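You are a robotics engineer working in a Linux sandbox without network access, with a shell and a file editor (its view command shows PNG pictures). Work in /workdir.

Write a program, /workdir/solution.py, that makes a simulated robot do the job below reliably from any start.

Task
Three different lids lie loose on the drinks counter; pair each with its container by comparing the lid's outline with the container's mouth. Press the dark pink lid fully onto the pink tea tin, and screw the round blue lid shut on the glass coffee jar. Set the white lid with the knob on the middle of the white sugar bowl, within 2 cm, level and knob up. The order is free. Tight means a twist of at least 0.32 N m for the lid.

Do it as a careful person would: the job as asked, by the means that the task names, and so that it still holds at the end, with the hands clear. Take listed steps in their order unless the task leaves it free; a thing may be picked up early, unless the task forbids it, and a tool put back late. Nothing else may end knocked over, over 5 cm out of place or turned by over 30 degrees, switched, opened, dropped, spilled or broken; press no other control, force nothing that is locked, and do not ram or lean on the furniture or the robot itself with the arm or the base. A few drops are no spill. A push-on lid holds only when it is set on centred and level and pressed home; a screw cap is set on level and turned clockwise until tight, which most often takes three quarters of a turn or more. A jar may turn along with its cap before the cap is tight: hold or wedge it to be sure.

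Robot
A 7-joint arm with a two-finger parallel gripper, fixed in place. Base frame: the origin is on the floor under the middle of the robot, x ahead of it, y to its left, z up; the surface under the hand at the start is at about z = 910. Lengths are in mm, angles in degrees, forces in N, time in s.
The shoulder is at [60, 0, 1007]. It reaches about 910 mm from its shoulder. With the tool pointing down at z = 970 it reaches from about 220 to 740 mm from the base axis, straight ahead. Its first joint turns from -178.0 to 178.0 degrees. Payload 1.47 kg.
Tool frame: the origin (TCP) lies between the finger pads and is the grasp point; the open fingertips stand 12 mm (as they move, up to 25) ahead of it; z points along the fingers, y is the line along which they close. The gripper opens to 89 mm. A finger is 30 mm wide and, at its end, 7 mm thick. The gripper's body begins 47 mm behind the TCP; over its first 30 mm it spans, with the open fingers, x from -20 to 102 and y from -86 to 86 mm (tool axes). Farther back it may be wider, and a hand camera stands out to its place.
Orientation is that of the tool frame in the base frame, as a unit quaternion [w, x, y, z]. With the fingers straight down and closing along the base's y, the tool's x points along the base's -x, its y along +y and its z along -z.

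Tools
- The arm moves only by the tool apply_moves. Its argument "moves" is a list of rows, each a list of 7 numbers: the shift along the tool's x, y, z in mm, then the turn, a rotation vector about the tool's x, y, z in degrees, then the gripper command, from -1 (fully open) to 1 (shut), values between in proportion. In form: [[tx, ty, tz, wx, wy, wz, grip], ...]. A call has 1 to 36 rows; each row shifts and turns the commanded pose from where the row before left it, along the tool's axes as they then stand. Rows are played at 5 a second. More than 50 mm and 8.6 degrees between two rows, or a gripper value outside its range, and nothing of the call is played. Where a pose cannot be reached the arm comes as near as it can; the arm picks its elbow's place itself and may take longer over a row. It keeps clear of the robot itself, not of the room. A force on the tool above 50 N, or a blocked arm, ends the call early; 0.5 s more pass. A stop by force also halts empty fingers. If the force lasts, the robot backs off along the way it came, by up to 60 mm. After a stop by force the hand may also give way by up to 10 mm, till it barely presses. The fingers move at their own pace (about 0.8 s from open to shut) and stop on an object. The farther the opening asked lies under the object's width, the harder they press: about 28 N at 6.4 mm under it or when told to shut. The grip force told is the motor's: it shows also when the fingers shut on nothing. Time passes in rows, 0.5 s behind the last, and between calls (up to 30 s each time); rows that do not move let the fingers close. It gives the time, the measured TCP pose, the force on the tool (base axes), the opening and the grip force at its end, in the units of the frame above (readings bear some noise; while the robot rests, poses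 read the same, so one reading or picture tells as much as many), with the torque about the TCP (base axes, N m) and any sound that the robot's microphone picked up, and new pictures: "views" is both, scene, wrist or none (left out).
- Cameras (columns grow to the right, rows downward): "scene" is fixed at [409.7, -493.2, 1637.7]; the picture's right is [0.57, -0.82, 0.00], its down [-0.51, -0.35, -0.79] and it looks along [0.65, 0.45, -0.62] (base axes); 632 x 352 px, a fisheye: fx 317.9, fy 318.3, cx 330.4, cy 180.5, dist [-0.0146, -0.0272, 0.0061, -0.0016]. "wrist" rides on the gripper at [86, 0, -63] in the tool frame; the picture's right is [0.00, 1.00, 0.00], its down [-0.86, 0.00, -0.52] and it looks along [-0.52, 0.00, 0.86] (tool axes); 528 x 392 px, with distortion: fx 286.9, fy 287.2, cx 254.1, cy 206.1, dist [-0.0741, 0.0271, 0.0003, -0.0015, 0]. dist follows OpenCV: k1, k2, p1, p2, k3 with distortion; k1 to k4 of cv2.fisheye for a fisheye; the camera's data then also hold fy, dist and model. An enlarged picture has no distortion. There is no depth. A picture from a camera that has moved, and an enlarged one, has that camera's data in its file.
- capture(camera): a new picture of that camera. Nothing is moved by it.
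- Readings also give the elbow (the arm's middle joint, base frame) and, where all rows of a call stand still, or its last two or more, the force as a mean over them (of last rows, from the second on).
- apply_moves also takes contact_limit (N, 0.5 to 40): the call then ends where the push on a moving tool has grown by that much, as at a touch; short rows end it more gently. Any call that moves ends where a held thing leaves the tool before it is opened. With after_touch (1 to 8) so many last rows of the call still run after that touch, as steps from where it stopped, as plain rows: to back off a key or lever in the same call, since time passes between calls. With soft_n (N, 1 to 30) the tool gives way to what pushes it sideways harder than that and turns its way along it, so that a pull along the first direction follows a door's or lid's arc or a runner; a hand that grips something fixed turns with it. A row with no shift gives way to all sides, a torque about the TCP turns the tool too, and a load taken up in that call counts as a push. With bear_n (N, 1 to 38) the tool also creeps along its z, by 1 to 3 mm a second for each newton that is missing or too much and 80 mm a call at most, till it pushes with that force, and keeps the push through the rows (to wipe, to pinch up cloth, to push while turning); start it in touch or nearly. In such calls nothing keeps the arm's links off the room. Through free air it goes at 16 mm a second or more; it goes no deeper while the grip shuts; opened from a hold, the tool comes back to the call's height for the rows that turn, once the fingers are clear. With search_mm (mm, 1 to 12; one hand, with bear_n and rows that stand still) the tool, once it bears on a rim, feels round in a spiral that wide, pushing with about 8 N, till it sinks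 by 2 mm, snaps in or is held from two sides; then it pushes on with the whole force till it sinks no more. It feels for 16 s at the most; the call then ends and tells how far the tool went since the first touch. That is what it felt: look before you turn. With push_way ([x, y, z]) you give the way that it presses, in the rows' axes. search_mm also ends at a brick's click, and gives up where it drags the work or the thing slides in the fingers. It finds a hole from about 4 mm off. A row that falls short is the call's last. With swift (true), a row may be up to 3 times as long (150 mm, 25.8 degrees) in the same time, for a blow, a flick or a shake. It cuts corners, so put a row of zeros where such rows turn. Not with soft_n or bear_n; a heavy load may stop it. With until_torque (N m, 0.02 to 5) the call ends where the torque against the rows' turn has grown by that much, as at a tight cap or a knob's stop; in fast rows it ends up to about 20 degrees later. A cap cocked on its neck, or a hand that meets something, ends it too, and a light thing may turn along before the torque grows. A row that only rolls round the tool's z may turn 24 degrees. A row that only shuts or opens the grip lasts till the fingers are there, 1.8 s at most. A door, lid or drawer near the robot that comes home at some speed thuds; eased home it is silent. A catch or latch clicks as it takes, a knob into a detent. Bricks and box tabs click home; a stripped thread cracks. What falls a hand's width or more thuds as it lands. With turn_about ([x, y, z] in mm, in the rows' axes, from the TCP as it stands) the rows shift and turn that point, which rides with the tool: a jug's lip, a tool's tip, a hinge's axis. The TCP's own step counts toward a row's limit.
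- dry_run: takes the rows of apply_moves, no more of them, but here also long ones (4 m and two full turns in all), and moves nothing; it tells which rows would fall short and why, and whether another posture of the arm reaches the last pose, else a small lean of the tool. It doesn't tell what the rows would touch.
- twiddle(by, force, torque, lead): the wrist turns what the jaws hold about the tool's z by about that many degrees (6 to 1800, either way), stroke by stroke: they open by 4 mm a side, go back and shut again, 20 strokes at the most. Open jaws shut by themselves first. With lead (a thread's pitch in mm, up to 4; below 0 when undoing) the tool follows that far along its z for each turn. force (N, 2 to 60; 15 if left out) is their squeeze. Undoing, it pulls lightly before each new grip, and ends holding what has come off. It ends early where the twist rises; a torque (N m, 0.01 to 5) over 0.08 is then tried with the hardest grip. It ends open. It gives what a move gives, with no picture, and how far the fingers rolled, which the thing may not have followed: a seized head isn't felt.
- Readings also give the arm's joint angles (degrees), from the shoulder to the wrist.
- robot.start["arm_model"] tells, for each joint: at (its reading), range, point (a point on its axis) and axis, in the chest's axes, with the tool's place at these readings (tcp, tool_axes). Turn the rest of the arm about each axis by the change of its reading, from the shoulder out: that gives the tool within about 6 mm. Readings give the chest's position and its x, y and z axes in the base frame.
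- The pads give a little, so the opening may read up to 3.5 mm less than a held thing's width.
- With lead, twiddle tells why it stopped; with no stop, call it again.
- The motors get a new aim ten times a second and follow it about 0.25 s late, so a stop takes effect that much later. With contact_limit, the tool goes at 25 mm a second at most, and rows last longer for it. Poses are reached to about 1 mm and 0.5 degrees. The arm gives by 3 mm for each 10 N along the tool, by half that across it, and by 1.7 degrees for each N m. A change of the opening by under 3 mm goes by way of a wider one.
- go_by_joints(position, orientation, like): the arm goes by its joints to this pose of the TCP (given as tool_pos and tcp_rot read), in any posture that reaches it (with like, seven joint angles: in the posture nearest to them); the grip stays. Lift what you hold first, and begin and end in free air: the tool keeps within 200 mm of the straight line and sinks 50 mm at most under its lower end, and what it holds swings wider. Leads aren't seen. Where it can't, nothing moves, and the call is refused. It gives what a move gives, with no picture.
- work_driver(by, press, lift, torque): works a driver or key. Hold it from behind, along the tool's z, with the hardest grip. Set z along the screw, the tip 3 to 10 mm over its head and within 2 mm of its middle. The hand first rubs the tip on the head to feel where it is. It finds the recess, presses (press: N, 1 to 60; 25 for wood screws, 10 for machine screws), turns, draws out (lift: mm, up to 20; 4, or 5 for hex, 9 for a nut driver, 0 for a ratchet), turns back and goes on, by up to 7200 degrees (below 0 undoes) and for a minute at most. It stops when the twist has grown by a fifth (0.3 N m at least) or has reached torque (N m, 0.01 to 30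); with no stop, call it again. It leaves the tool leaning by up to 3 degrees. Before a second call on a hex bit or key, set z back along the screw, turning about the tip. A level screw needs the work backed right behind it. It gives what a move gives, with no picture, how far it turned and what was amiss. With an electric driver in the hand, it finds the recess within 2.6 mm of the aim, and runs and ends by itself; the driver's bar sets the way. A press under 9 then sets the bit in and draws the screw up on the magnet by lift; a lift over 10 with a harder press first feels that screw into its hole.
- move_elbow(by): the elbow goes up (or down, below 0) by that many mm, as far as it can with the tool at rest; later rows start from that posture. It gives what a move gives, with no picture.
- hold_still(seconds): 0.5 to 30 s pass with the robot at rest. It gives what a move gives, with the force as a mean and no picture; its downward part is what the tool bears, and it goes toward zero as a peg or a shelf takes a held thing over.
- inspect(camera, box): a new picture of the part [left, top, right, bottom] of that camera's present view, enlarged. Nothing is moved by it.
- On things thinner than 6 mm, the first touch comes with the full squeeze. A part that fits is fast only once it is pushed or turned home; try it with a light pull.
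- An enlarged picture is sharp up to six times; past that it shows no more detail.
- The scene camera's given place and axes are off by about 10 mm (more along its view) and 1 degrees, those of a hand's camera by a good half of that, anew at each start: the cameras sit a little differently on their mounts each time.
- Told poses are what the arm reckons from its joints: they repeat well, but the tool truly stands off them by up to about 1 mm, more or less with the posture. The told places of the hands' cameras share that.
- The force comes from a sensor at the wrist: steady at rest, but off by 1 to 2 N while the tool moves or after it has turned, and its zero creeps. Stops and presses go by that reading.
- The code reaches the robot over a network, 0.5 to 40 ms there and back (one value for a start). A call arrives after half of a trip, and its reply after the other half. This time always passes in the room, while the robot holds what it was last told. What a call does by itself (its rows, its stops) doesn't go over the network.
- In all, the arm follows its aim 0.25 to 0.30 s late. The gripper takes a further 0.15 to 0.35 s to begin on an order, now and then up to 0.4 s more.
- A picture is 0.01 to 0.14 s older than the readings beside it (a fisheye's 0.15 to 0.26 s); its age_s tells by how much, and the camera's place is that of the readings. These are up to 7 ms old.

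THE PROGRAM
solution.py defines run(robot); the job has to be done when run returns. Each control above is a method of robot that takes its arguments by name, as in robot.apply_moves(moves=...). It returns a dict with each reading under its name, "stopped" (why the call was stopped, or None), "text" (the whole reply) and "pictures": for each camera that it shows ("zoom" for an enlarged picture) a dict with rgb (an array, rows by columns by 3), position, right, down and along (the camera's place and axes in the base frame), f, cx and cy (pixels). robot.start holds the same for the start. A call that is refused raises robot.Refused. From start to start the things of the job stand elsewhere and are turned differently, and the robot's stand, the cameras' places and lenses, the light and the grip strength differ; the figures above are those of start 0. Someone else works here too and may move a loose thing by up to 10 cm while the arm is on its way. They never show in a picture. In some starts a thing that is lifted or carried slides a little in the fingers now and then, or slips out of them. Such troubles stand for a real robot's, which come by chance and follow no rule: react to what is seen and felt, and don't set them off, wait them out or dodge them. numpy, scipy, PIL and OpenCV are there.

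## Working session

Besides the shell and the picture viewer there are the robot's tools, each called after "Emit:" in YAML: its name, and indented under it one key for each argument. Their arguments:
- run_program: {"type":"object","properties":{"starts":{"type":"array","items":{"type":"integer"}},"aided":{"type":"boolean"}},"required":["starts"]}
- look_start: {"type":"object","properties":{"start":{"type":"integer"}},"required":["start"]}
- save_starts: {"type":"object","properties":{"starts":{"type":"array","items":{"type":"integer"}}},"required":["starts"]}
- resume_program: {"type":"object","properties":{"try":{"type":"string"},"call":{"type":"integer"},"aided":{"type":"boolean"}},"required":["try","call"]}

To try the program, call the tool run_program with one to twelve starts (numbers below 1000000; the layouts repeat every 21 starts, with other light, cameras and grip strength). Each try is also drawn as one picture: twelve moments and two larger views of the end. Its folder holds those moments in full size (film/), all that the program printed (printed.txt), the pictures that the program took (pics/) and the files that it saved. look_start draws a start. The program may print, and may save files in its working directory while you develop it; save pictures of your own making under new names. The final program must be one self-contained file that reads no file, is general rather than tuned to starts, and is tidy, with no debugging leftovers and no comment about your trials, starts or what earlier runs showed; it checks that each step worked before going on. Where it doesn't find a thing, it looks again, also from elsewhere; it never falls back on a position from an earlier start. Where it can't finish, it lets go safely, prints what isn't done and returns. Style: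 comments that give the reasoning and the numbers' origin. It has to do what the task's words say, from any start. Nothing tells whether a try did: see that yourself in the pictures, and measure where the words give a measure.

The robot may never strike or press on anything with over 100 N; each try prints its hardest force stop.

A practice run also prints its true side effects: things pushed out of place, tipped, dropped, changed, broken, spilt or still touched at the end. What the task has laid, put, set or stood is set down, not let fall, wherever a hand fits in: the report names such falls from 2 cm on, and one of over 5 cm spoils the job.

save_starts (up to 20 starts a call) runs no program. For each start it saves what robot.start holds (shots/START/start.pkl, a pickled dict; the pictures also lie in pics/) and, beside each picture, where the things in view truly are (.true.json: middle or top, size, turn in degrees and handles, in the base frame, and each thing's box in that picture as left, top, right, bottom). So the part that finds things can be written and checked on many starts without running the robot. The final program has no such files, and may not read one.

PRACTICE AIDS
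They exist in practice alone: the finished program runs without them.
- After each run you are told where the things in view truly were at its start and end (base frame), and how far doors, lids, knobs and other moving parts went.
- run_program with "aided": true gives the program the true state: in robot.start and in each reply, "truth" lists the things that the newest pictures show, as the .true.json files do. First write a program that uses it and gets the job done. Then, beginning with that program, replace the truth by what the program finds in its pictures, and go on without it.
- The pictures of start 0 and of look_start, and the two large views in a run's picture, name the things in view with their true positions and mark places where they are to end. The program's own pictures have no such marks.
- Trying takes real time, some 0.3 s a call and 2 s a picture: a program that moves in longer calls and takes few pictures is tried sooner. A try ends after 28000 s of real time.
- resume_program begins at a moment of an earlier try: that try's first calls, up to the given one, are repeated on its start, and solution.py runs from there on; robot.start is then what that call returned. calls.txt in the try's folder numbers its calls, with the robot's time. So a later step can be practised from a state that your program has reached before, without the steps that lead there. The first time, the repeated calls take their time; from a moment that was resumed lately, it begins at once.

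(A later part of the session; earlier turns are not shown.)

Emit:
run_program:
  starts: [96,2001,2014,2002,2006,2007,35,33,100,101]
  aided: true

```text
start 96: the program ran to its end; ended at 395 s after 248 calls; force stops 0; side effects: none; picture: runs/040_start96/film.png
truly, at the start (base frame, mm): tea tin middle [549.0, -248.0, 966.0], turned -17.0 degrees; sugar bowl lid middle [645.0, 93.0, 928.0], turned -39.0 degrees; sugar bowl middle [698.0, -15.0, 942.0], turned -112.0 degrees; coffee jar middle [688.0, -395.0, 991.0], turned 137.0 degrees; lid middle [540.0, -31.0, 923.0], turned 45.0 degrees; lid middle [469.0, -158.0, 919.0], turned 45.0 degrees
truly, at the end (base frame, mm): tea tin middle [548.0, -246.0, 966.0], turned -17.0 degrees; sugar bowl lid middle [698.0, -15.0, 986.0], turned -125.0 degrees; sugar bowl middle [698.0, -15.0, 942.0], turned -112.0 degrees; coffee jar middle [689.0, -396.0, 991.0], turned 128.0 degrees; kitchen scale tare button middle [233.0, -310.0, 929.0], slid to -0.0 (shut 0.0, open 2.0); kitchen scale middle [332.0, -332.0, 919.0], turned -135.0 degrees
truly, parts that move: kitchen scale tare button slides from 0 (shut) to 2 (open) mm: -0 at the start, -0 to -0 on the way, -0 at the end; right wall cupboard cupboard door turns from 0 (shut) to 94 (open) degrees: 0 at the start, 0 to 0 on the way, 0 at the end
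sink white lid 0.8; sink pink lid 1.4; press 2.4 10/0 snap; sink blue lid 3.1; screw 3.7 ; screw 2.2 ; screw 1.0 14 32 26 34 36 49; cpu 57

start 2001: the program ran to its end; ended at 433 s after 260 calls; force stops 0; side effects: none; picture: runs/040_start2001/film.png
truly, at the start (base frame, mm): tea tin middle [483.0, 431.0, 966.0], turned -4.0 degrees; sugar bowl lid middle [144.0, 506.0, 928.0], turned -28.0 degrees; sugar bowl middle [210.0, 397.0, 942.0], turned -13.0 degrees; coffee jar middle [523.0, 551.0, 991.0], turned -140.0 degrees; lid middle [310.0, 197.0, 919.0], turned 135.0 degrees; lid middle [182.0, 267.0, 923.0], turned 135.0 degrees; kitchen scale tare button middle [523.0, 21.0, 929.0], slid to -0.0 (shut 0.0, open 2.0); kitchen scale middle [544.0, 120.0, 919.0], turned -45.0 degrees
truly, at the end (base frame, mm): tea tin middle [483.0, 430.0, 966.0], turned -4.0 degrees; sugar bowl lid middle [210.0, 397.0, 986.0], turned -54.0 degrees; sugar bowl middle [210.0, 397.0, 942.0], turned -13.0 degrees; coffee jar middle [521.0, 549.0, 991.0], turned -144.0 degrees; kitchen scale tare button middle [523.0, 21.0, 929.0], slid to -0.0 (shut 0.0, open 2.0)
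truly, parts that move: kitchen scale tare button slides from 0 (shut) to 2 (open) mm: -0 at the start, -0 to -0 on the way, -0 at the end; third wall cupboard cupboard door turns from 0 (shut) to 94 (open) degrees: 0 at the start, 0 to 0 on the way, 0 at the end
sink white lid 0.2; sink pink lid 1.5; press 2.3 40/20 snap; sink blue lid 3.4; screw 3.4 ; screw 2.1 ; screw 1.0 17 24 31 36 40 44; cpu 59

start 2014: the program ran to its end; ended at 414 s after 262 calls; force stops 0; side effects: none; picture: runs/040_start2014/film.png
truly, at the start (base frame, mm): tea tin middle [574.0, 249.0, 966.0], turned -116.0 degrees; sugar bowl lid middle [220.0, 370.0, 928.0], turned 16.0 degrees; sugar bowl middle [369.0, 331.0, 942.0], turned -80.0 degrees; coffee jar middle [566.0, 489.0, 991.0], turned -145.0 degrees; paper cup middle [121.0, 473.0, 965.0], turned -25.0 degrees; lid middle [305.0, 204.0, 923.0], turned 135.0 degrees
truly, at the end (base frame, mm): tea tin middle [572.0, 248.0, 966.0], turned -116.0 degrees; sugar bowl lid middle [369.0, 331.0, 986.0], turned -3.0 degrees; sugar bowl middle [369.0, 331.0, 942.0], turned -79.0 degrees; coffee jar middle [565.0, 489.0, 991.0], turned -148.0 degrees
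truly, parts that move: kitchen scale tare button slides from 0 (shut) to 2 (open) mm: -0 at the start, -0 to -0 on the way, -0 at the end; right drinks counter cupboard door turns from 0 (shut) to 94 (open) degrees: 0 at the start, 0 to 0 on the way, 0 at the end
sink white lid -0.5; sink pink lid 14.4; F5 cop[-47. -17.]; sink pink lid 1.5; press 1.7 38/0 snap; sink blue lid 3.0; screw 2.9 ; screw 1.5 ; screw 0.3 18 25 32 37 36 47; cpu 60

start 2002: the program ran to its end; ended at 406 s after 263 calls; force stops 0; side effects: none; picture: runs/040_start2002/film.png
truly, at the start (base frame, mm): tea tin middle [582.0, 268.0, 966.0], turned -28.0 degrees; sugar bowl lid middle [269.0, 213.0, 928.0], turned 91.0 degrees; sugar bowl middle [395.0, 291.0, 942.0], turned 141.0 degrees; coffee jar middle [726.0, 295.0, 991.0], turned -93.0 degrees; lid middle [418.0, 91.0, 923.0], turned 135.0 degrees; lid middle [545.0, 21.0, 919.0], turned 135.0 degrees
truly, at the end (base frame, mm): tea tin middle [581.0, 268.0, 966.0], turned -28.0 degrees; sugar bowl lid middle [395.0, 292.0, 986.0], turned 71.0 degrees; sugar bowl middle [395.0, 291.0, 942.0], turned 141.0 degrees; coffee jar middle [725.0, 295.0, 991.0], turned -98.0 degrees
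truly, parts that move: second wall cupboard cupboard door turns from 0 (shut) to 94 (open) degrees: 0 at the start, 0 to 0 on the way, 0 at the end; spray bottle trigger turns from 0 (shut) to 20 (open) degrees: -0 at the start, -0 to -0 on the way, -0 at the end; kitchen scale tare button slides from 0 (shut) to 2 (open) mm: -0 at the start, -0 to -0 on the way, -0 at the end
sink white lid -0.4; sink pink lid 1.1; press 2.1 35/0 snap; sink blue lid 3.4; screw 3.2 ; screw 2.0 ; screw 0.7 21 12 32 37 39 32 42; cpu 62

start 2006: the program ran to its end; ended at 526 s after 322 calls; force stops 0; side effects: none; picture: runs/040_start2006/film.png
truly, at the start (base frame, mm): tea tin middle [386.0, -598.0, 966.0], turned 3.0 degrees; sugar bowl lid middle [334.0, -159.0, 928.0], turned 69.0 degrees; sugar bowl middle [320.0, -440.0, 942.0], turned -162.0 degrees; coffee jar middle [598.0, -605.0, 991.0], turned 153.0 degrees; lid middle [196.0, -369.0, 919.0], turned 45.0 degrees; lid middle [267.0, -242.0, 923.0], turned 45.0 degrees
truly, at the end (base frame, mm): tea tin middle [386.0, -598.0, 966.0], turned 3.0 degrees; sugar bowl lid middle [320.0, -440.0, 986.0], turned -62.0 degrees; sugar bowl middle [320.0, -440.0, 942.0], turned -162.0 degrees; coffee jar middle [590.0, -595.0, 991.0], turned 144.0 degrees
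truly, parts that move: kitchen scale tare button slides from 0 (shut) to 2 (open) mm: -0 at the start, -0 to -0 on the way, -0 at the end
Setback: stopped in row 2: the held thing left the tool; the commanded pose is now the measured one
@43; sink pink lid 1.4; press 1.9 -26/20 snap; sink blue lid 3.6; screw 3.3 ; screw 2.3 ; screw 0.7 12 21 30 40 46; examine white lid 1.00 tilt 0 foot 0.0; sink white lid 0.4; cpu 85

start 2007: the program ran to its end; ended at 653 s after 412 calls; force stops 0; side effects: none; picture: runs/040_start2007/film.png
truly, at the start (base frame, mm): tea tin middle [549.0, -248.0, 966.0], turned -17.0 degrees; sugar bowl lid middle [645.0, 93.0, 928.0], turned -39.0 degrees; sugar bowl middle [698.0, -15.0, 942.0], turned -112.0 degrees; coffee jar middle [688.0, -395.0, 991.0], turned 137.0 degrees; lid middle [540.0, -31.0, 923.0], turned 45.0 degrees; lid middle [469.0, -158.0, 919.0], turned 45.0 degrees
truly, at the end (base frame, mm): tea tin middle [547.0, -246.0, 966.0], turned -17.0 degrees; sugar bowl lid middle [754.0, -75.0, 986.0], turned -21.0 degrees; sugar bowl middle [755.0, -75.0, 942.0], turned -115.0 degrees; coffee jar middle [690.0, -395.0, 991.0], turned 134.0 degrees; kitchen scale tare button middle [233.0, -310.0, 929.0], slid to -0.0 (shut 0.0, open 2.0); kitchen scale middle [332.0, -332.0, 919.0], turned -135.0 degrees
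truly, parts that move: kitchen scale tare button slides from 0 (shut) to 2 (open) mm: -0 at the start, -0 to -0 on the way, -0 at the end
ew 3.2 ; screw 2.0 ; screw 0.8 15 23 26 37 43; sink white lid 7.1; F6 cop[-23.  10.]; sink white lid 6.6; F6 cop[-22.  17.]; sink white lid 6.8; F6 cop[-2. -2.]; sink white lid 6.6; F6 cop[-16.   8.]; sink white lid 6.5; F6 cop[-25.  -6.]; sink white lid 6.8; F7 cop[-14.  18.]; sink white lid 6.7; F6 cop[-15.   8.]; sink white lid 6.6; F7 cop[-23.  17.]; sink white lid 6.4; F7 cop[-24.   3.]; sink white lid 6.4; F6 cop[ 8. 22.]; Setback: the white lid does not find the mouth
@282; examine white lid 1.00 tilt 0 foot 0.0; Setback: stopped in row 1: the held thing left the tool; the commanded pose is now the measured one
@324; examine white lid 1.00 tilt 0 foot 0.0; sink white lid 0.7; cpu 93

start 35: the program ran to its end; ended at 492 s after 308 calls; force stops 0; side effects: none; picture: runs/040_start35/film.png
truly, at the start (base frame, mm): tea tin middle [634.0, 286.0, 966.0], turned 28.0 degrees; sugar bowl lid middle [221.0, 499.0, 928.0], turned 33.0 degrees; sugar bowl middle [327.0, 398.0, 942.0], turned -94.0 degrees; coffee jar middle [567.0, 382.0, 991.0], turned 7.0 degrees; lid middle [241.0, 268.0, 923.0], turned 135.0 degrees; paper cup middle [57.0, 537.0, 965.0], turned -25.0 degrees; water jug middle [340.0, 622.0, 1015.0], turned -65.0 degrees; lid middle [368.0, 197.0, 919.0], turned 135.0 degrees
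truly, at the end (base frame, mm): tea tin middle [634.0, 285.0, 966.0], turned 28.0 degrees; sugar bowl lid middle [317.0, 304.0, 986.0], turned -27.0 degrees; sugar bowl middle [318.0, 303.0, 942.0], turned -95.0 degrees; coffee jar middle [570.0, 384.0, 991.0], turned 5.0 degrees; kitchen scale tare button middle [523.0, 21.0, 929.0], slid to -0.0 (shut 0.0, open 2.0)
truly, parts that move: third wall cupboard cupboard door turns from 0 (shut) to 94 (open) degrees: 0 at the start, 0 to 0 on the way, 0 at the end; kitchen scale tare button slides from 0 (shut) to 2 (open) mm: -0 at the start, -0 to -0 on the way, -0 at the end
Setback: the sugar bowl is not where it was
@30; Setback: the coffee jar touched something or slipped on its way
@59; sink blue lid 4.7; screw 3.8 ; screw 2.4 ; screw 1.1 24 29 34 38 44; sink white lid 1.1; sink pink lid 3.0; press 2.6 2/10 snap; cpu 87

start 33: the program ran to its end; ended at 393 s after 244 calls; force stops 0; side effects: none; picture: runs/040_start33/film.png
truly, at the start (base frame, mm): tea tin middle [549.0, -247.0, 966.0], turned -17.0 degrees; sugar bowl lid middle [645.0, 93.0, 928.0], turned -39.0 degrees; sugar bowl middle [698.0, -15.0, 942.0], turned -112.0 degrees; coffee jar middle [688.0, -395.0, 991.0], turned 137.0 degrees; lid middle [470.0, -158.0, 919.0], turned 45.0 degrees; lid middle [540.0, -31.0, 923.0], turned 45.0 degrees; kitchen scale tare button middle [233.0, -310.0, 929.0], slid to -0.0 (shut 0.0, open 2.0); kitchen scale middle [332.0, -332.0, 919.0], turned -135.0 degrees
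truly, at the end (base frame, mm): tea tin middle [548.0, -247.0, 966.0], turned -17.0 degrees; sugar bowl lid middle [698.0, -14.0, 986.0], turned -126.0 degrees; sugar bowl middle [698.0, -15.0, 942.0], turned -112.0 degrees; coffee jar middle [690.0, -395.0, 991.0], turned 133.0 degrees; kitchen scale tare button middle [233.0, -310.0, 929.0], slid to -0.0 (shut 0.0, open 2.0); kitchen scale middle [332.0, -332.0, 919.0], turned -135.0 degrees
truly, parts that move: kitchen scale tare button slides from 0 (shut) to 2 (open) mm: -0 at the start, -0 to -0 on the way, -0 at the end; left drinks counter cupboard door turns from 0 (shut) to 94 (open) degrees: 0 at the start, 0 to 0 on the way, 0 at the end
sink white lid -0.3; sink pink lid 1.3; press 1.7 10/0 snap; sink blue lid 4.2; screw 2.5 ; screw 1.5 ; screw 0.1 21 22 34 37 40 45; cpu 52

start 100: the program ran to its end; ended at 409 s after 265 calls; force stops 0; side effects: none; picture: runs/040_start100/film.png
truly, at the start (base frame, mm): tea tin middle [658.0, 308.0, 966.0], turned 43.0 degrees; sugar bowl lid middle [161.0, 479.0, 928.0], turned 134.0 degrees; sugar bowl middle [269.0, 332.0, 942.0], turned 20.0 degrees; coffee jar middle [477.0, 542.0, 991.0], turned -86.0 degrees; lid middle [176.0, 261.0, 923.0], turned 135.0 degrees; paper cup middle [-8.0, 530.0, 965.0], turned -25.0 degrees; lid middle [303.0, 190.0, 919.0], turned 135.0 degrees
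truly, at the end (base frame, mm): tea tin middle [658.0, 308.0, 966.0], turned 43.0 degrees; sugar bowl lid middle [270.0, 332.0, 986.0], turned 98.0 degrees; sugar bowl middle [270.0, 332.0, 942.0], turned 20.0 degrees; coffee jar middle [474.0, 539.0, 991.0], turned -94.0 degrees; kitchen scale tare button middle [523.0, 21.0, 929.0], slid to -0.0 (shut 0.0, open 2.0)
truly, parts that move: third wall cupboard cupboard door turns from 0 (shut) to 94 (open) degrees: 0 at the start, 0 to 0 on the way, 0 at the end; kitchen scale tare button slides from 0 (shut) to 2 (open) mm: -0 at the start, -0 to -0 on the way, -0 at the end; spray bottle trigger turns from 0 (shut) to 20 (open) degrees: -0 at the start, -0 to -0 on the way, -0 at the end; left drinks counter cupboard door turns from 0 (shut) to 94 (open) degrees: 0 at the start, 0 to 0 on the way, 0 at the end
sink white lid -0.7; sink pink lid 14.5; F0 cop[-7. 17.]; sink pink lid 0.9; press 1.6 16/20 snap; sink blue lid 21.2; F6 cop[ -6. -23.]; sink blue lid 1.7; screw 3.0 ; screw 1.5 ; screw 0.2 14 25 30 40 46; cpu 60

start 101: the program ran to its end; ended at 441 s after 279 calls; force stops 0; side effects: none; picture: runs/040_start101/film.png
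truly, at the start (base frame, mm): tea tin middle [573.0, 221.0, 966.0], turned -172.0 degrees; sugar bowl lid middle [160.0, 297.0, 928.0], turned 8.0 degrees; sugar bowl middle [286.0, 392.0, 942.0], turned 76.0 degrees; coffee jar middle [616.0, 520.0, 991.0], turned -70.0 degrees; lid middle [258.0, 202.0, 923.0], turned 135.0 degrees; water jug middle [357.0, 555.0, 1015.0], turned -65.0 degrees; lid middle [385.0, 131.0, 919.0], turned 135.0 degrees
truly, at the end (base frame, mm): tea tin middle [573.0, 221.0, 966.0], turned -172.0 degrees; sugar bowl lid middle [340.0, 414.0, 986.0], turned -143.0 degrees; sugar bowl middle [339.0, 414.0, 942.0], turned 76.0 degrees; coffee jar middle [616.0, 520.0, 991.0], turned -72.0 degrees
truly, parts that move: kitchen scale tare button slides from 0 (shut) to 2 (open) mm: -0 at the start, -0 to -0 on the way, -0 at the end; spray bottle trigger turns from 0 (shut) to 20 (open) degrees: -0 at the start, -0 to -0 on the way, -0 at the end
Setback: the sugar bowl is not where it was
@30; sink pink lid 0.9; press 2.0 -15/0 snap; sink blue lid 2.8; screw 3.3 ; screw 2.0 ; screw 0.8 20 27 31 38 43; sink white lid -1.3; cpu 70
```

```bash
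cd /workdir; ls; wc -l src/*; cat dev/build.sh; cat src/a_head.py src/b_arm.py
```

```text
__pycache__
dev
pics
runs
shots
solution.py
src
src_old
src_v2
start0
  107 src/a_head.py
  177 src/b_arm.py
  155 src/c_space.py
  160 src/d1_view.py
  176 src/d2_fit.py
  148 src/d3_scene.py
   57 src/d_truth.py
  645 src/e_job.py
   27 src/z_dev.py
 1652 total
#!/bin/bash
cd /workdir; P="src/a_head.py src/b_arm.py src/c_space.py src/d1_view.py src/d2_fit.py src/d3_scene.py src/e_job.py"
if [ "$1" = final ]; then cat $P | grep -v '# DEV$' > solution.py; else cat $P $1 src/z_dev.py > solution.py; fi; python3 -m py_compile solution.py; wc -l solution.py
"""Closes the sugar bowl, the tea tin and the coffee jar with their lids.

Everything is found with the wrist camera (the scene camera is often aimed away from the counter).
Pressing and screwing need an upright tool, which reaches less far than the containers may stand; such a
container is brought nearer just above the counter, closed there and put back.

Units are mm, degrees, N and N m. A "pose" is [x, y, z, heading, lean] of the TCP: heading is the compass
direction of the camera's side of the hand, lean tips the fingers from straight down toward that direction.
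"""
from contextlib import suppress
from dataclasses import dataclass, replace
from itertools import combinations, islice, product

import cv2
import numpy as np
from scipy import ndimage, optimize, sparse
from scipy.sparse.csgraph import dijkstra
from scipy.spatial.transform import Rotation

SHOULDER = np.array([60.0, 0.0, 1007.0])
UP = np.array([0.0, 0.0, 1.0])
COUNTER = 910.0                    # the counter's height, as the robot's description gives it
OPEN = 89.0                        # the gripper's full opening


class Setback(Exception):
    """A step did not go as planned; the hand lets go, looks afresh and the step is tried again."""


@dataclass(eq=False)
class Thing:
    """A lid or a container: its sizes and looks, and where it was last seen."""
    name: str
    height: float
    width: float                   # overall: the diameter, or across the flats of a square thing
    grip_width: float              # where the fingers take it
    grip_depth: float              # how far below its top the fingertips go
    colour: tuple                  # its colour's name, with the height and radius of a ring that shows it
    edges: list                    # outlines to look for: each a convex stack of rings, and a colour step
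    square: bool = False
    seat: float = 0.0              # a lid's underside above the counter when it is home
    proud: float = 0.0             # how much higher than that it sits before it is pressed or screwed down
    place: np.ndarray = None       # its middle's x, y and z, its turn, then its tilt about the base's x and y

    xy = property(lambda self: self.place[:2])
    yaw = property(lambda self: self.place[3])
    tilt = property(lambda self: abs(wrap(np.linalg.norm(self.place[4:]))))
    top = property(lambda self: placed(self.body(), self.place)[:, 2].max())
    foot = property(lambda self: placed(self.body(), self.place)[:, 2].min() - COUNTER)
    home_top = property(lambda self: COUNTER + self.seat + self.height)

    def standing(self, xy, yaw=0.0, foot=0.0):
        """Its place when upright, with its underside that far above the counter."""
        return np.array([*xy, COUNTER + foot + self.height / 2, yaw, 0.0, 0.0])

    def points(self, rings):
        """Points round the rings (height, half width), from its middle. Square things have 13 mm corners."""
        around = unit(np.arange(3.75, 360, 7.5)).T
        return np.vstack([np.column_stack([13 * around + (half - 13) * np.sign(around) if self.square else half * around,
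                                           np.full(len(around), height - self.height / 2)]) for height, half in rings])

    def body(self):
        """Points that span it, from its middle."""
        return np.vstack([self.points(self.edges[-1][0]), UP * self.height / 2, -UP * self.height / 2])

    def overturned(self, place):
        """The place at which it has the same outline, but lies the other way up."""
        middle = self.points(self.edges[-1][0]).mean(axis=0)
        return place_of(placed(2 * middle, place), attitude(place) * [1, -1, -1])


def attitude(place):
    return (Rotation.from_rotvec([*place[4:], 0], degrees=True) * Rotation.from_euler("z", place[3], degrees=True)).as_matrix()


def place_of(middle, axes):
    """The place of a thing with these axes: the reverse of attitude()."""
    tilt = np.degrees(np.arccos(np.clip(axes[2, 2], -1, 1))) * unit(np.degrees(np.arctan2(axes[0, 2], -axes[1, 2])))
    turn = Rotation.from_rotvec([*-tilt, 0], degrees=True).as_matrix() @ axes
    return np.array([*middle, np.degrees(np.arctan2(turn[1, 0], turn[0, 0])), *tilt])


def placed(points, place):
    return place[:3] + points @ attitude(place).T


def best(options):
    """The pair (score, choice) with the highest score."""
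    return max(options, key=lambda option: option[0], default=(-np.inf, None))


def unit(angle):
    return np.array([np.cos(np.radians(angle)), np.sin(np.radians(angle))])


def wrap(angle, period=360.0):
    return (angle + period / 2) % period - period / 2


def bearing(p):
    return float(np.degrees(np.arctan2(p[1] - SHOULDER[1], p[0] - SHOULDER[0])))


def radius(p):
    return np.linalg.norm(np.asarray(p)[..., :2] - SHOULDER[:2], axis=-1)


# ---------------------------------------------------------------------------------------------- the arm

# Link lengths, from robot.start["arm_model"]: shoulder to elbow, elbow to wrist, and from the wrist's
# middle across to the tool's axis and along that to the TCP.
UPPER_ARM, FOREARM, WRIST_ACROSS, WRIST_ALONG = 298.0, 351.0, 76.0, 247.0
GIVE = 0.7                         # mm per N by which the upright tool yields (its own 0.3, plus the joints')


def tool_axes(pose):
    """The tool's x, y and z in the base frame, as columns."""
    ahead, lean = np.append(unit(pose[3]), 0.0), np.radians(pose[4])
    x = np.cos(lean) * ahead + np.sin(lean) * UP
    z = np.sin(lean) * ahead - np.cos(lean) * UP
    return np.column_stack([x, [ahead[1], -ahead[0], 0.0], z])


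def shifted(pose, shift):
    return np.concatenate([pose[:3] + shift, pose[3:]])


def between(a, b, step, turn):
    """The poses after a up to b, at most step mm and turn degrees apart."""
    count = max(np.linalg.norm(b[:3] - a[:3]) / step, np.linalg.norm(b[3:] - a[3:]) / turn, 1)
    return list(np.linspace(a, b, int(np.ceil(count)) + 1)[1:])


def tip_length(opening):
    """The fingertips swing from 12 mm ahead of the TCP (open) to 25 (shut); 22.8 at 46 mm gives the power."""
    return 25.0 - 13.0 * (opening / OPEN) ** 2.7


def lowest_tip(opening, lean):
    """Where the fingertips bear on a level face, in the tool frame: flat, or with a corner of their 30 mm width."""
    return np.array([-15.0 * (lean > 7), 0.0, tip_length(opening)])


def wrist_and_elbow(pose):
    """Where the wrist's middle and the elbow are in the ordinary posture, with the elbow up."""
    z = tool_axes(pose)[:, 2]
    flange = pose[:3] - WRIST_ALONG * z - SHOULDER
    across = flange - (flange @ z) * z
    wrist = flange - WRIST_ACROSS * across / np.linalg.norm(across)
    span = np.linalg.norm(wrist)
    line = wrist / span
    along = np.clip((UPPER_ARM ** 2 - FOREARM ** 2 + span ** 2) / (2 * span), -UPPER_ARM, UPPER_ARM)
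    above = UP - line[2] * line
    elbow = along * line + np.sqrt(UPPER_ARM ** 2 - along ** 2) * above / np.linalg.norm(above)
    return SHOULDER + wrist, SHOULDER + elbow


def in_reach(pose):
    """Neither nearly stretched (649 mm from shoulder to wrist) nor folded up over the shoulder."""
    wrist = wrist_and_elbow(pose)[0]
    return 230 < np.linalg.norm(wrist - SHOULDER) < 636 and (wrist - SHOULDER)[:2] @ unit(bearing(pose)) > 60


class Arm:
    """Turns poses into the robot's relative rows, and keeps track of the commanded pose."""

    def __init__(self, robot):
        self.robot = robot
        self.opening = OPEN            # as commanded
        self.heard = ""
        self.zero = np.zeros(6)
        self.note(robot.start)
        self.sync()

    def note(self, reply):
        self.reading = reply
        self.position = np.array(reply["tool_pos"])
        self.axes = Rotation.from_quat(np.roll(reply["tcp_rot"], -1)).as_matrix()
        self.heard += str(reply.get("heard", ""))
        return reply

    def sync(self):
        """Takes the measured pose for the commanded one, which holds in free air and after a stop."""
        self.aim_axes = self.axes
        toward = bearing(self.position) - self.reading["joint angles"][6]
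        heading = np.degrees(np.arctan2(self.axes[0, 1], -self.axes[1, 1]))
        lean = np.degrees(np.arctan2(self.axes[2, 0], -self.axes[2, 2]))
        # Bearing minus heading is the last joint's angle, which tells which way round the hand is wound.
        self.pose = np.array([*self.position, toward + wrap(heading - toward), lean])

    def row(self, shift=(0, 0, 0), turn=(0, 0, 0)):
        return [*map(float, shift), *map(float, turn), 1.0 - 2.0 * self.opening / OPEN]

    def move(self, *goals, step=40.0, rest=1, touch=None):
        """Goes through the poses. With touch (N) it stops at a contact, and returns whether it did."""
        rows, last, axes = [], self.pose, self.aim_axes
        for goal in goals:
            for pose in between(last, goal, step, 6.5):
                turn = Rotation.from_matrix(axes.T @ tool_axes(pose)).as_rotvec(degrees=True)
                turn *= min(1.0, 8.5 / max(np.linalg.norm(turn), 1e-9))      # a row's limit
                rows.append(self.row(axes.T @ (pose[:3] - last[:3]), turn))
                last, axes = pose, axes @ Rotation.from_rotvec(turn, degrees=True).as_matrix()
        rows += [self.row()] * rest
        options = {"contact_limit": touch} if touch else {}
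        for first in range(0, len(rows), 36):
            reply = self.note(self.robot.apply_moves(moves=rows[first:first + 36], **options))
            if reply["stopped"] or "out of reach" in reply["text"]:
                self.sync()
                if touch and "as was asked" in (reply["stopped"] or ""):
                    return True
                raise Setback(reply["stopped"] or "a pose was out of reach")
        self.pose, self.aim_axes = last, axes
        return False

    def settle(self, goal):
        """Goes to a pose in free air, and makes up for what the joints leave short of it."""
        self.move(goal, step=20.0)
        if np.linalg.norm(self.position - goal[:3]) > 0.5:
            self.sync()
            self.move(goal)

    def raise_elbow(self):
        """The elbow drifts sideways over many rows, while the clearances count on its being up."""
        sag = wrist_and_elbow(self.pose)[1][2] - self.reading["elbow"][2]
        if sag > 25:
            self.note(self.robot.move_elbow(by=float(sag)))

    def untwist(self):
        """At a perch: takes the joints back to the ordinary posture before their drift brings one to its end.

        Small steps keep the tool nearly still; only a posture that has flipped needs the whole way at once.
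        """
        pose = {"position": self.reading["tool_pos"], "orientation": self.reading["tcp_rot"]}
        ordinary = np.array([bearing(self.pose), -17, 0, 104, 0, 93, bearing(self.pose) - self.pose[3]])
        for step in (30, 30, 30, 30, 360):
            off = ordinary - self.reading["joint angles"]
            if np.abs(off).max() > 15:
                with suppress(self.robot.Refused):
                    like = ordinary - off * max(1 - step / np.abs(off).max(), 0)
                    self.note(self.robot.go_by_joints(**pose, like=like.tolist()))
        self.sync()

    def grip(self, opening):
        self.opening = opening
        return self.note(self.robot.apply_moves(moves=[self.row()] * 2))["opening"]

    def holds(self):
        """Whether the shut fingers are still on something; the thinnest, the knob, is 18 mm wide."""
        return self.reading["opening"] > 8

    def load(self):
        """Force and torque on the tool since the last tare."""
        return np.array([*self.reading["wrist_force"], *self.reading["ft_torque"]]) - self.zero

    def tare(self):
        reply = self.note(self.robot.hold_still(seconds=0.5))
        self.zero = np.array([*reply.get("mean force", reply["wrist_force"]), *reply["ft_torque"]])

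    def nudge(self, shift, turn=(0, 0, 0)):
        """A small step from the commanded pose, which under load lies well beyond the measured one."""
        half, pivot = self.row(self.axes.T @ shift / 2, np.divide(turn, 2)), lowest_tip(self.opening, self.pose[4])
        stopped = self.note(self.robot.apply_moves(moves=[half] * 2, turn_about=pivot.tolist()))["stopped"]
        self.sync()
        # Half-open fingertips that come off a lid's top are reported like a thing that has slipped out.
        if stopped and not (self.opening and "left the tool" in stopped):
            raise Setback(stopped)

    def comply(self, push, turn=0.0):
        """Steps toward a push and turns clockwise, while giving way sideways and in tilt to keep the push centred.

        0.4 mm for each N and a degree for each N m are less than the arm yields by itself, so the steps converge.
        """
        force, torque = np.split(self.load(), 2)
        torque -= np.cross(self.axes @ lowest_tip(self.opening, self.pose[4]) / 1000, force)
        self.nudge(np.append(0.4 * force[:2], GIVE * (force[2] - push)), self.axes.T @ [*torque[:2], 0] + turn * UP)

    def ease(self):
        """Takes the push off, so that the hand does not lurch when it lets go."""
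        for _ in range(5):
            if self.load()[2] < 3:
                break
            self.comply(0.15 * self.load()[2])
```

```bash
cd /workdir; cat src/c_space.py src/d1_view.py
```

```text
# ---------------------------------------------------------------------------------------------- free space

CELL = 5.0                                         # the map's grid, over all that the arm can reach
MAP_X, MAP_Y = np.meshgrid(np.arange(-900, 1101, CELL), np.arange(-1050, 1051, CELL))
MAP = np.dstack([MAP_X, MAP_Y])
# The wall cabinets hang 520 mm above the counter (triangulated with the wrist camera). They begin 280 mm
# behind its edge, so within 450 mm of the shoulder there is no ceiling.
CEILING, OPEN_SKY = COUNTER + 520.0, 450.0
UPRIGHT_REACH = 590.0                              # how far out the upright tool still gets above the jar


def cells(xy):
    """Row and column in the map."""
    index = np.rint((np.asarray(xy)[..., :2] - MAP[0, 0]) / CELL).astype(int)
    return np.clip(index[..., 1], 0, MAP.shape[0] - 1), np.clip(index[..., 0], 0, MAP.shape[1] - 1)


def distance_to(mask):
    return np.minimum(cv2.distanceTransform((~mask).astype(np.uint8), cv2.DIST_L2, 5), 1000) * CELL


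def cheapest(cost, apart=25.0):
    """The map's spots in the order of their cost, and so far apart."""
    while np.isfinite(cost.min()):
        spot = MAP.reshape(-1, 2)[cost.argmin()]
        yield spot
        cost = np.where(np.linalg.norm(MAP - spot, axis=-1) < apart, np.inf, cost)


def footprint(thing, margin=0.0):
    offset = MAP - thing.xy
    inside = np.linalg.norm(offset, axis=-1) <= outer_radius(thing) + margin
    if thing.square and thing.tilt < 10:
        for angle in (thing.yaw, thing.yaw + 90):
            inside &= np.abs(offset @ unit(angle)) <= thing.width / 2 + margin
    return inside


def outer_radius(thing):
    """The rounded corners of the square things lie 0.64 widths from their middle."""
    return thing.width * (0.64 if thing.square else 0.5)


def hand_balls(opening):
    """Balls (x, y, z, radius in the tool frame) that fill the hand as its description gives it."""
    half, tip = opening / 2, tip_length(opening)
    balls = [(x, s * (half + 4), z, 5) for x, s, z in product((-10, 0, 10), (-1, 1), (tip - 5, tip - 17, tip - 29))]
    balls += [(x, s * (half + 14), tip - 46, 12) for x, s in product((-6, 6), (-1, 1))]       # finger joints
    balls += [(0, s * y, -64, 20) for s, y in product((-1, 1), (12, 36, half + 22))]          # knuckles and palm
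    balls += [(x, y, z, 16) for (x, z), y in product(((80, -63), (95, -80)), (-10, 10))]      # camera
    balls += [(55, 0, -100, 20)]                                                              # its bracket
    balls += [(0, 0, z, 42) for z in np.linspace(-110, -WRIST_ALONG - 6, 5)]                  # body and wrist
    return np.array(balls, float)


class Space:
    """Clearances to a height map, for the hand with a given opening and what it holds (points in the tool frame)."""

    def __init__(self, heights, opening=OPEN, load=()):
        self.levels = np.arange(10.0, 301.0, 10.0)
        self.gaps = np.array([distance_to(heights > level - 8) for level in self.levels])
        self.levels[-1] = CEILING - COUNTER                # what is higher than any loose thing is the wall
        self.opening, self.load = opening, np.array([[*point, 2] for point in load]).reshape(-1, 4)

    def clearances(self, poses, opening=None):
        """The least gap between the arm and anything at each pose; negative where that is out of reach."""
        hand, balls = np.vstack([hand_balls(opening or self.opening), self.load]), []
        for pose in poses:
            forearm = np.column_stack([np.linspace(*wrist_and_elbow(pose), 7), np.linspace(48, 66, 7)])
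            balls.append(np.vstack([np.column_stack([pose[:3] + hand[:, :3] @ tool_axes(pose).T, hand[:, 3]]), forearm]))
        balls = np.array(balls)
        row, column = cells(balls)
        over = np.maximum(balls[..., 2] - COUNTER - self.levels[:, None, None], 0)
        gap = np.hypot(self.gaps[:, row, column], over).min(axis=0)
        gap = np.where(balls[..., 2] - balls[..., 3] < COUNTER - 8, -50, gap)
        roof = np.hypot(np.maximum(CEILING - balls[..., 2], 0), np.maximum(OPEN_SKY - radius(balls), 0))
        return np.where([*map(in_reach, poses)], (np.minimum(gap, roof) - balls[..., 3]).min(axis=1), -100.0)

    def clearance(self, poses, opening=None):
        return float(self.clearances(poses, opening).min()) if all(map(in_reach, poses)) else -100.0

    def route(self, start, goal):
        """The roomiest of the short ways between two poses: straight, over the top, or drawn in toward the shoulder."""
        ways = [[start, goal]]
        for inward, height in product((1000, 580, 500, 420, 340), (0, 130, 170, 205, 250)):
            a, b = start.copy(), goal.copy()
            a[2] = max(a[2], COUNTER + height, min(goal[2], COUNTER + 205))
            b[2] = max(b[2], COUNTER + height, min(start[2], COUNTER + 205))
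            drawn = [shifted(p, np.append(unit(bearing(p)) * min(inward - radius(p), 0), 0)) for p in (a, b)]
            # Far out, the hand can only rise as it draws in.
            ways.append([start, *filter(in_reach, [a, *drawn, b]), goal])
        options = []
        for way in ways:
            legs = [(a, b) for a, b in zip(way, way[1:]) if not np.allclose(a, b)] or [(start, goal)]
            gaps = self.clearances([start] + [pose for a, b in legs for pose in between(a, b, 15.0, 8.0)])
            if gaps[1:].min() >= min([5.0] + [gap - 2 for gap in gaps[[0, -1]] if gap > -100]):
                options.append((-np.sum(1 + (np.maximum(30 - gaps, 0) / 4) ** 2), [b for _, b in legs]))
        return best(options)[1] or self.detour(start, goal)

    def detour(self, start, goal):
        """Grows a tree of clear legs from each end toward random poses, until the two trees meet."""
        ends, scale = np.array([start, goal]), np.array([1, 1, 1, 1.5, 3])     # what a degree moves the hand, in mm
        tight = self.clearances(ends)

        def clear_part(a, b):
            # Away from the ends, which may be tight, a leg has to keep 12 mm off everything.
            poses = np.array(between(a, b, 10.0, 5.0))
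            least = np.minimum((tight - 2 + 0.1 * np.linalg.norm((poses[:, None] - ends) * scale, axis=-1)).min(axis=1), 12)
            return [a, *poses[np.cumprod(self.clearances(poses) >= least) > 0]][-1]

        random, trees = np.random.default_rng(0), [[[start]], [[goal]]]
        for count in range(600):
            target = ends[random.integers(2)] + random.normal(size=5) * [100, 100, 50, 35, 15]
            for tree in trees[::1 if count % 2 else -1]:
                way = min(tree, key=lambda way: np.linalg.norm((way[-1] - target) * scale))
                target = clear_part(way[-1], target)
                tree.append([*way, target])
            if np.allclose(trees[0][-1][-1], trees[1][-1][-1]):
                left, way = trees[0][-1][1:] + trees[1][-1][::-1], [start]
                while left:                                # leave out the corners that can be cut
                    far = max(i for i, pose in enumerate(left) if i == 0 or np.allclose(clear_part(way[-1], pose), pose))
                    way, left = [*way, left[far]], left[far + 1:]
                return way[1:]
        raise Setback("there is no clear way for the hand")


class Lanes:
    """Shortest ways over the counter for the jar, lifted over whatever is no higher than `over`."""

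    def __init__(self, thing, heights, over):
        self.gap = distance_to((heights > over) & ~footprint(thing, 14)) - outer_radius(thing)
        passable = self.gap >= 8
        toll = 1 + (np.maximum(35 - self.gap, 0) / 12) ** 2         # prefer the middle of a gap
        index = np.arange(passable.size).reshape(passable.shape)
        sources, targets, costs = [], [], []
        for step in ((0, 1), (1, 0), (1, 1), (1, -1), (1, 2), (2, 1), (1, -2), (2, -1)):
            both = passable & np.roll(passable, step, (0, 1))
            sources.append(index[both])
            targets.append(np.roll(index, step, (0, 1))[both])
            costs.append(toll[both] * CELL * np.hypot(*step))
        graph = sparse.csr_matrix((np.concatenate(costs), (np.concatenate(sources), np.concatenate(targets))),
                                  shape=(index.size, index.size))
        cost, self.before = dijkstra(graph, directed=False, indices=index[cells(thing.xy)], return_predecessors=True)
        self.cost, self.index, self.start, self.over = cost.reshape(index.shape), index, thing.xy, over

    def to(self, xy):
        """The way's points, as shifts from where the jar stands."""
        node, way = self.index[cells(xy)], []
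        while node >= 0:
            way.append(MAP.reshape(-1, 2)[node])
            node = self.before[node]
        shifts = [np.append(p - self.start, self.over) for p in [self.start, *way[3:-2:3][::-1], xy]]
        return shifts + [shifts[-1] * [1, 1, 0]]


# ---------------------------------------------------------------------------------------------- pictures

def ramp(value, none, full):
    """A soft threshold: 0 at `none`, 1 at `full`."""
    return np.clip((value - none) / (full - none), 0, 1).astype(np.float32)


def blur(image, sigma):
    return cv2.GaussianBlur(np.asarray(image, np.float32), (0, 0), sigma)


def sample(image, pixels):
    """An image's values at a table of pixels; 0 outside it."""
    return cv2.remap(image, pixels.astype(np.float32), None, cv2.INTER_LINEAR)


def plane(xy, height=0.0):
    return np.concatenate([xy, np.full((*np.shape(xy)[:-1], 1), COUNTER + height)], axis=-1)


class View:
    """An undistorted wrist picture, with colours told relative to the counter's wood.

    Log ratios against the wood cancel exposure and colour cast. The three channels of `colour` are
    brightness, warmth (red over blue) and magenta (red and blue over green).
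    """

    def __init__(self, picture, arm, mount):
        self.focal, self.middle = np.array([picture["f"], picture["fy"]]), np.array([picture["cx"], picture["cy"]])
        lens = np.array([[self.focal[0], 0, self.middle[0]], [0, self.focal[1], self.middle[1]], [0, 0, 1]])
        rgb = cv2.undistort(np.asarray(picture["rgb"], np.float32), lens, np.asarray(picture["dist"], float))
        red, green, blue = np.moveaxis(np.log(blur(rgb, 0.7) + 8), 2, 0)      # the 8 keeps dark grain quiet
        self.colour = np.dstack([(red + green + blue) / 3, red - blue, (red + blue) / 2 - green])
        # The wood is the warmest large face in the room: 0.07 to 0.35 with the light, where grey stays below 0.
        warm, plain = self.colour[..., 1], np.abs(self.colour[..., 2]) < 0.12
        brown = plain & (np.abs(warm - max(np.percentile(warm * plain, 95), 0.15)) < 0.18)
        self.colour -= np.median(self.colour[brown], axis=0) if brown.mean() > 0.05 else np.float32([4.5, 0.2, 0])
        self.told = np.array(picture["position"]), np.column_stack([picture[k] for k in ("right", "down", "along")])
        self.tool = arm.position, arm.axes, arm.reading["opening"]
        self.set_mount(mount)

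    def camera(self, mount):
        """The camera's place and axes, corrected by a shift and a turn of its mount."""
        position, axes = self.told
        return position + axes @ mount[:3], axes @ Rotation.from_rotvec(mount[3:], degrees=True).as_matrix()

    def set_mount(self, mount):
        self.position, self.axes = self.camera(mount)
        # Mask the fingers, and a border that the undistortion smears.
        (origin, axes), half = self.tips(), self.tool[2] / 2
        self.seen = np.zeros(self.colour.shape[:2], np.float32)
        self.seen[3:-3, 3:-3] = 1
        for side in (-1, 1):
            for (front, inner, outer), (back, inner_back, outer_back) in FINGER:
                corners = [(x, side * (half + y), z) for x in (-17, 17)
                           for y, z in ((inner, front), (outer, front), (inner_back, back), (outer_back, back))]
                self.fill(self.seen, origin + corners @ axes.T, 0)

    def tips(self):
        """The tool's frame, moved forward to the fingertips."""
        origin, axes, opening = self.tool
        return origin + tip_length(opening) * axes[:, 2], axes

    def project(self, points):
        local = (points - self.position) @ self.axes
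        return local[..., :2] / np.maximum(local[..., 2:], 5.0) * self.focal + self.middle

    def fill(self, image, points, value):
        """Paints the outline that a convex body with these corners has in the picture."""
        cv2.fillConvexPoly(image, cv2.convexHull(np.rint(self.project(points)).astype(np.int32)), value)

    def meet(self, pixels, mount, origin=UP * COUNTER, frame=np.eye(3)):
        """Where the pixels' rays meet the xy plane of a frame, in that frame."""
        position, axes = self.camera(mount)
        rays = np.column_stack([(pixels - self.middle) / self.focal, np.ones(len(pixels))]) @ axes.T @ frame
        start = (position - origin) @ frame
        return start[:2] - rays[:, :2] * start[2] / rays[:, 2:]

    def looks(self, name):
        """How much each pixel looks like one of the colours that matter, from 0 to 1."""
        light, warm, magenta = np.moveaxis(self.colour, 2, 0)
        plain = ramp(np.abs(magenta), 0.18, 0.1)
        return {"wood": lambda: ramp(warm, -0.26, -0.16) * ramp(warm, 0.6, 0.45) * plain * ramp(light, -0.9, -0.7),
                "grey": lambda: ramp(warm, -0.12, -0.25) * plain * ramp(light, -0.9, -0.4),
                "dark": lambda: ramp(light, -0.2, -1.0),
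                "coffee": lambda: ramp(light, -0.15, -0.6) * ramp(warm, -0.65, -0.3),
                "pink": lambda: ramp(magenta, 0.1, 0.25),
                "blue": lambda: ramp(warm, -0.6, -1.1),
                "line": lambda: ramp(cv2.morphologyEx(light, cv2.MORPH_BLACKHAT, np.ones((7, 7))), 0.05, 0.25),
                }[name]()


FINGER = [((2, -1, 10), (-38, -1, 19)), ((-30, 4, 22), (-75, 0, 45))]


def steepest(profiles):
    """Where each row of a table peaks, to a fraction of a column, and how high."""
    rows, peak = np.arange(len(profiles)), profiles[:, 1:-1].argmax(axis=1) + 1
    before, top, after = (profiles[rows, peak + k] for k in (-1, 0, 1))
    return peak + np.clip((after - before) / (2 * (2 * top - before - after) + 1e-9), -1, 1), top


def fingertip_corners(views):
    """The pixels of the open fingertips' inner front corners, from a mean in which the background blurs away."""
    view, light = views[0], blur(np.mean([np.exp(view.colour[..., 0]) for view in views], axis=0), 0.7)
    origin, axes = view.tips()
    steps, corners = np.arange(-5, 5.1, 0.2), []
    for side in (-1, 1):
        corner = np.array([15, side * view.tool[2] / 2, 0])
        shift = np.zeros(3)
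        for outward, along in (([1, 0, 0], [0, side * 5, 0]), ([0, -side, 0], [-20, 0, 0])):
            points = corner + np.linspace(0.4, 1, 6)[:, None, None] * along + steps[:, None] * outward
            profile = sample(light, view.project(origin + points @ axes.T)).mean(axis=0)
            shift += np.multiply(outward, steps[0] + 0.2 * steepest(np.gradient(profile)[None])[0])
        corners.append(view.project(origin + axes @ (corner + shift)))
    return np.array(corners)


def calibrate(views):
    """The mount's error that makes the wood's grain coincide when all views are laid onto the counter."""
    mount, middle = np.zeros(6), np.mean([view.position[:2] for view in views], axis=0)
    grid = np.dstack(np.meshgrid(*[np.arange(-420, 420, 1.2)] * 2)) + middle
    for levels, trust in ((3, 0), (1, 200)):
        maps, pairs = [], []
        for view in views:
            pixels = view.project(plane(grid))
            wood = cv2.erode(np.uint8(sample(blur(view.looks("wood"), 2) * view.seen, pixels) > 0.7), np.ones((9, 9)))
            light = sample(view.colour[..., 0], pixels)
            grain = (blur(light, 1) - blur(light * wood, 12) / (blur(wood, 12) + 1e-6)) * wood
            maps.append((np.uint8(np.clip(128 + 700 * grain, 0, 255)), cv2.erode(wood, np.ones((35, 35)))))
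        for i, j in combinations(range(len(views)), 2):
            (first, first_wood), (second, second_wood) = maps[i], maps[j]
            here = cv2.goodFeaturesToTrack(first, 40, 0.05, 22, mask=first_wood & second_wood, blockSize=21)
            if here is None:
                continue
            there = cv2.calcOpticalFlowPyrLK(first, second, here, None, winSize=(35, 35), maxLevel=levels)[0]
            alike = [cv2.matchTemplate(cv2.getRectSubPix(first, (35, 35), tuple(p.tolist())),
                                       cv2.getRectSubPix(second, (35, 35), tuple(q.tolist())),
                                       cv2.TM_CCOEFF_NORMED)[0, 0] > 0.6 for p, q in zip(here[:, 0], there[:, 0])]
            pairs.append([(views[k], views[k].project(plane(grid[0, 0] + 1.2 * spots[alike, 0])))
                          for k, spots in ((i, here), (j, there))])

        corners = fingertip_corners(views)
        due = [[15, side * views[0].tool[2] / 2] for side in (-1, 1)]

        def misfit(guess):
            gaps = [a.meet(in_a, guess) - b.meet(in_b, guess) for (a, in_a), (b, in_b) in pairs]
            gaps += [views[0].meet(corners, guess, *views[0].tips()) - due] * trust
            return np.concatenate([*map(np.ravel, gaps), guess / [20, 20, 20, 2, 2, 2]])

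        for tolerance in (4.0, 0.6):
            mount = optimize.least_squares(misfit, mount, loss="cauchy", f_scale=tolerance).x
        for view in views:
            view.set_mount(mount)
    gaps = np.abs(misfit(mount))
    if sum(len(pixels) for (_, pixels), _ in pairs) < 100 or np.median(gaps) > 1:
        raise Setback("the counter's grain does not show well enough to check the camera")
    return mount
```

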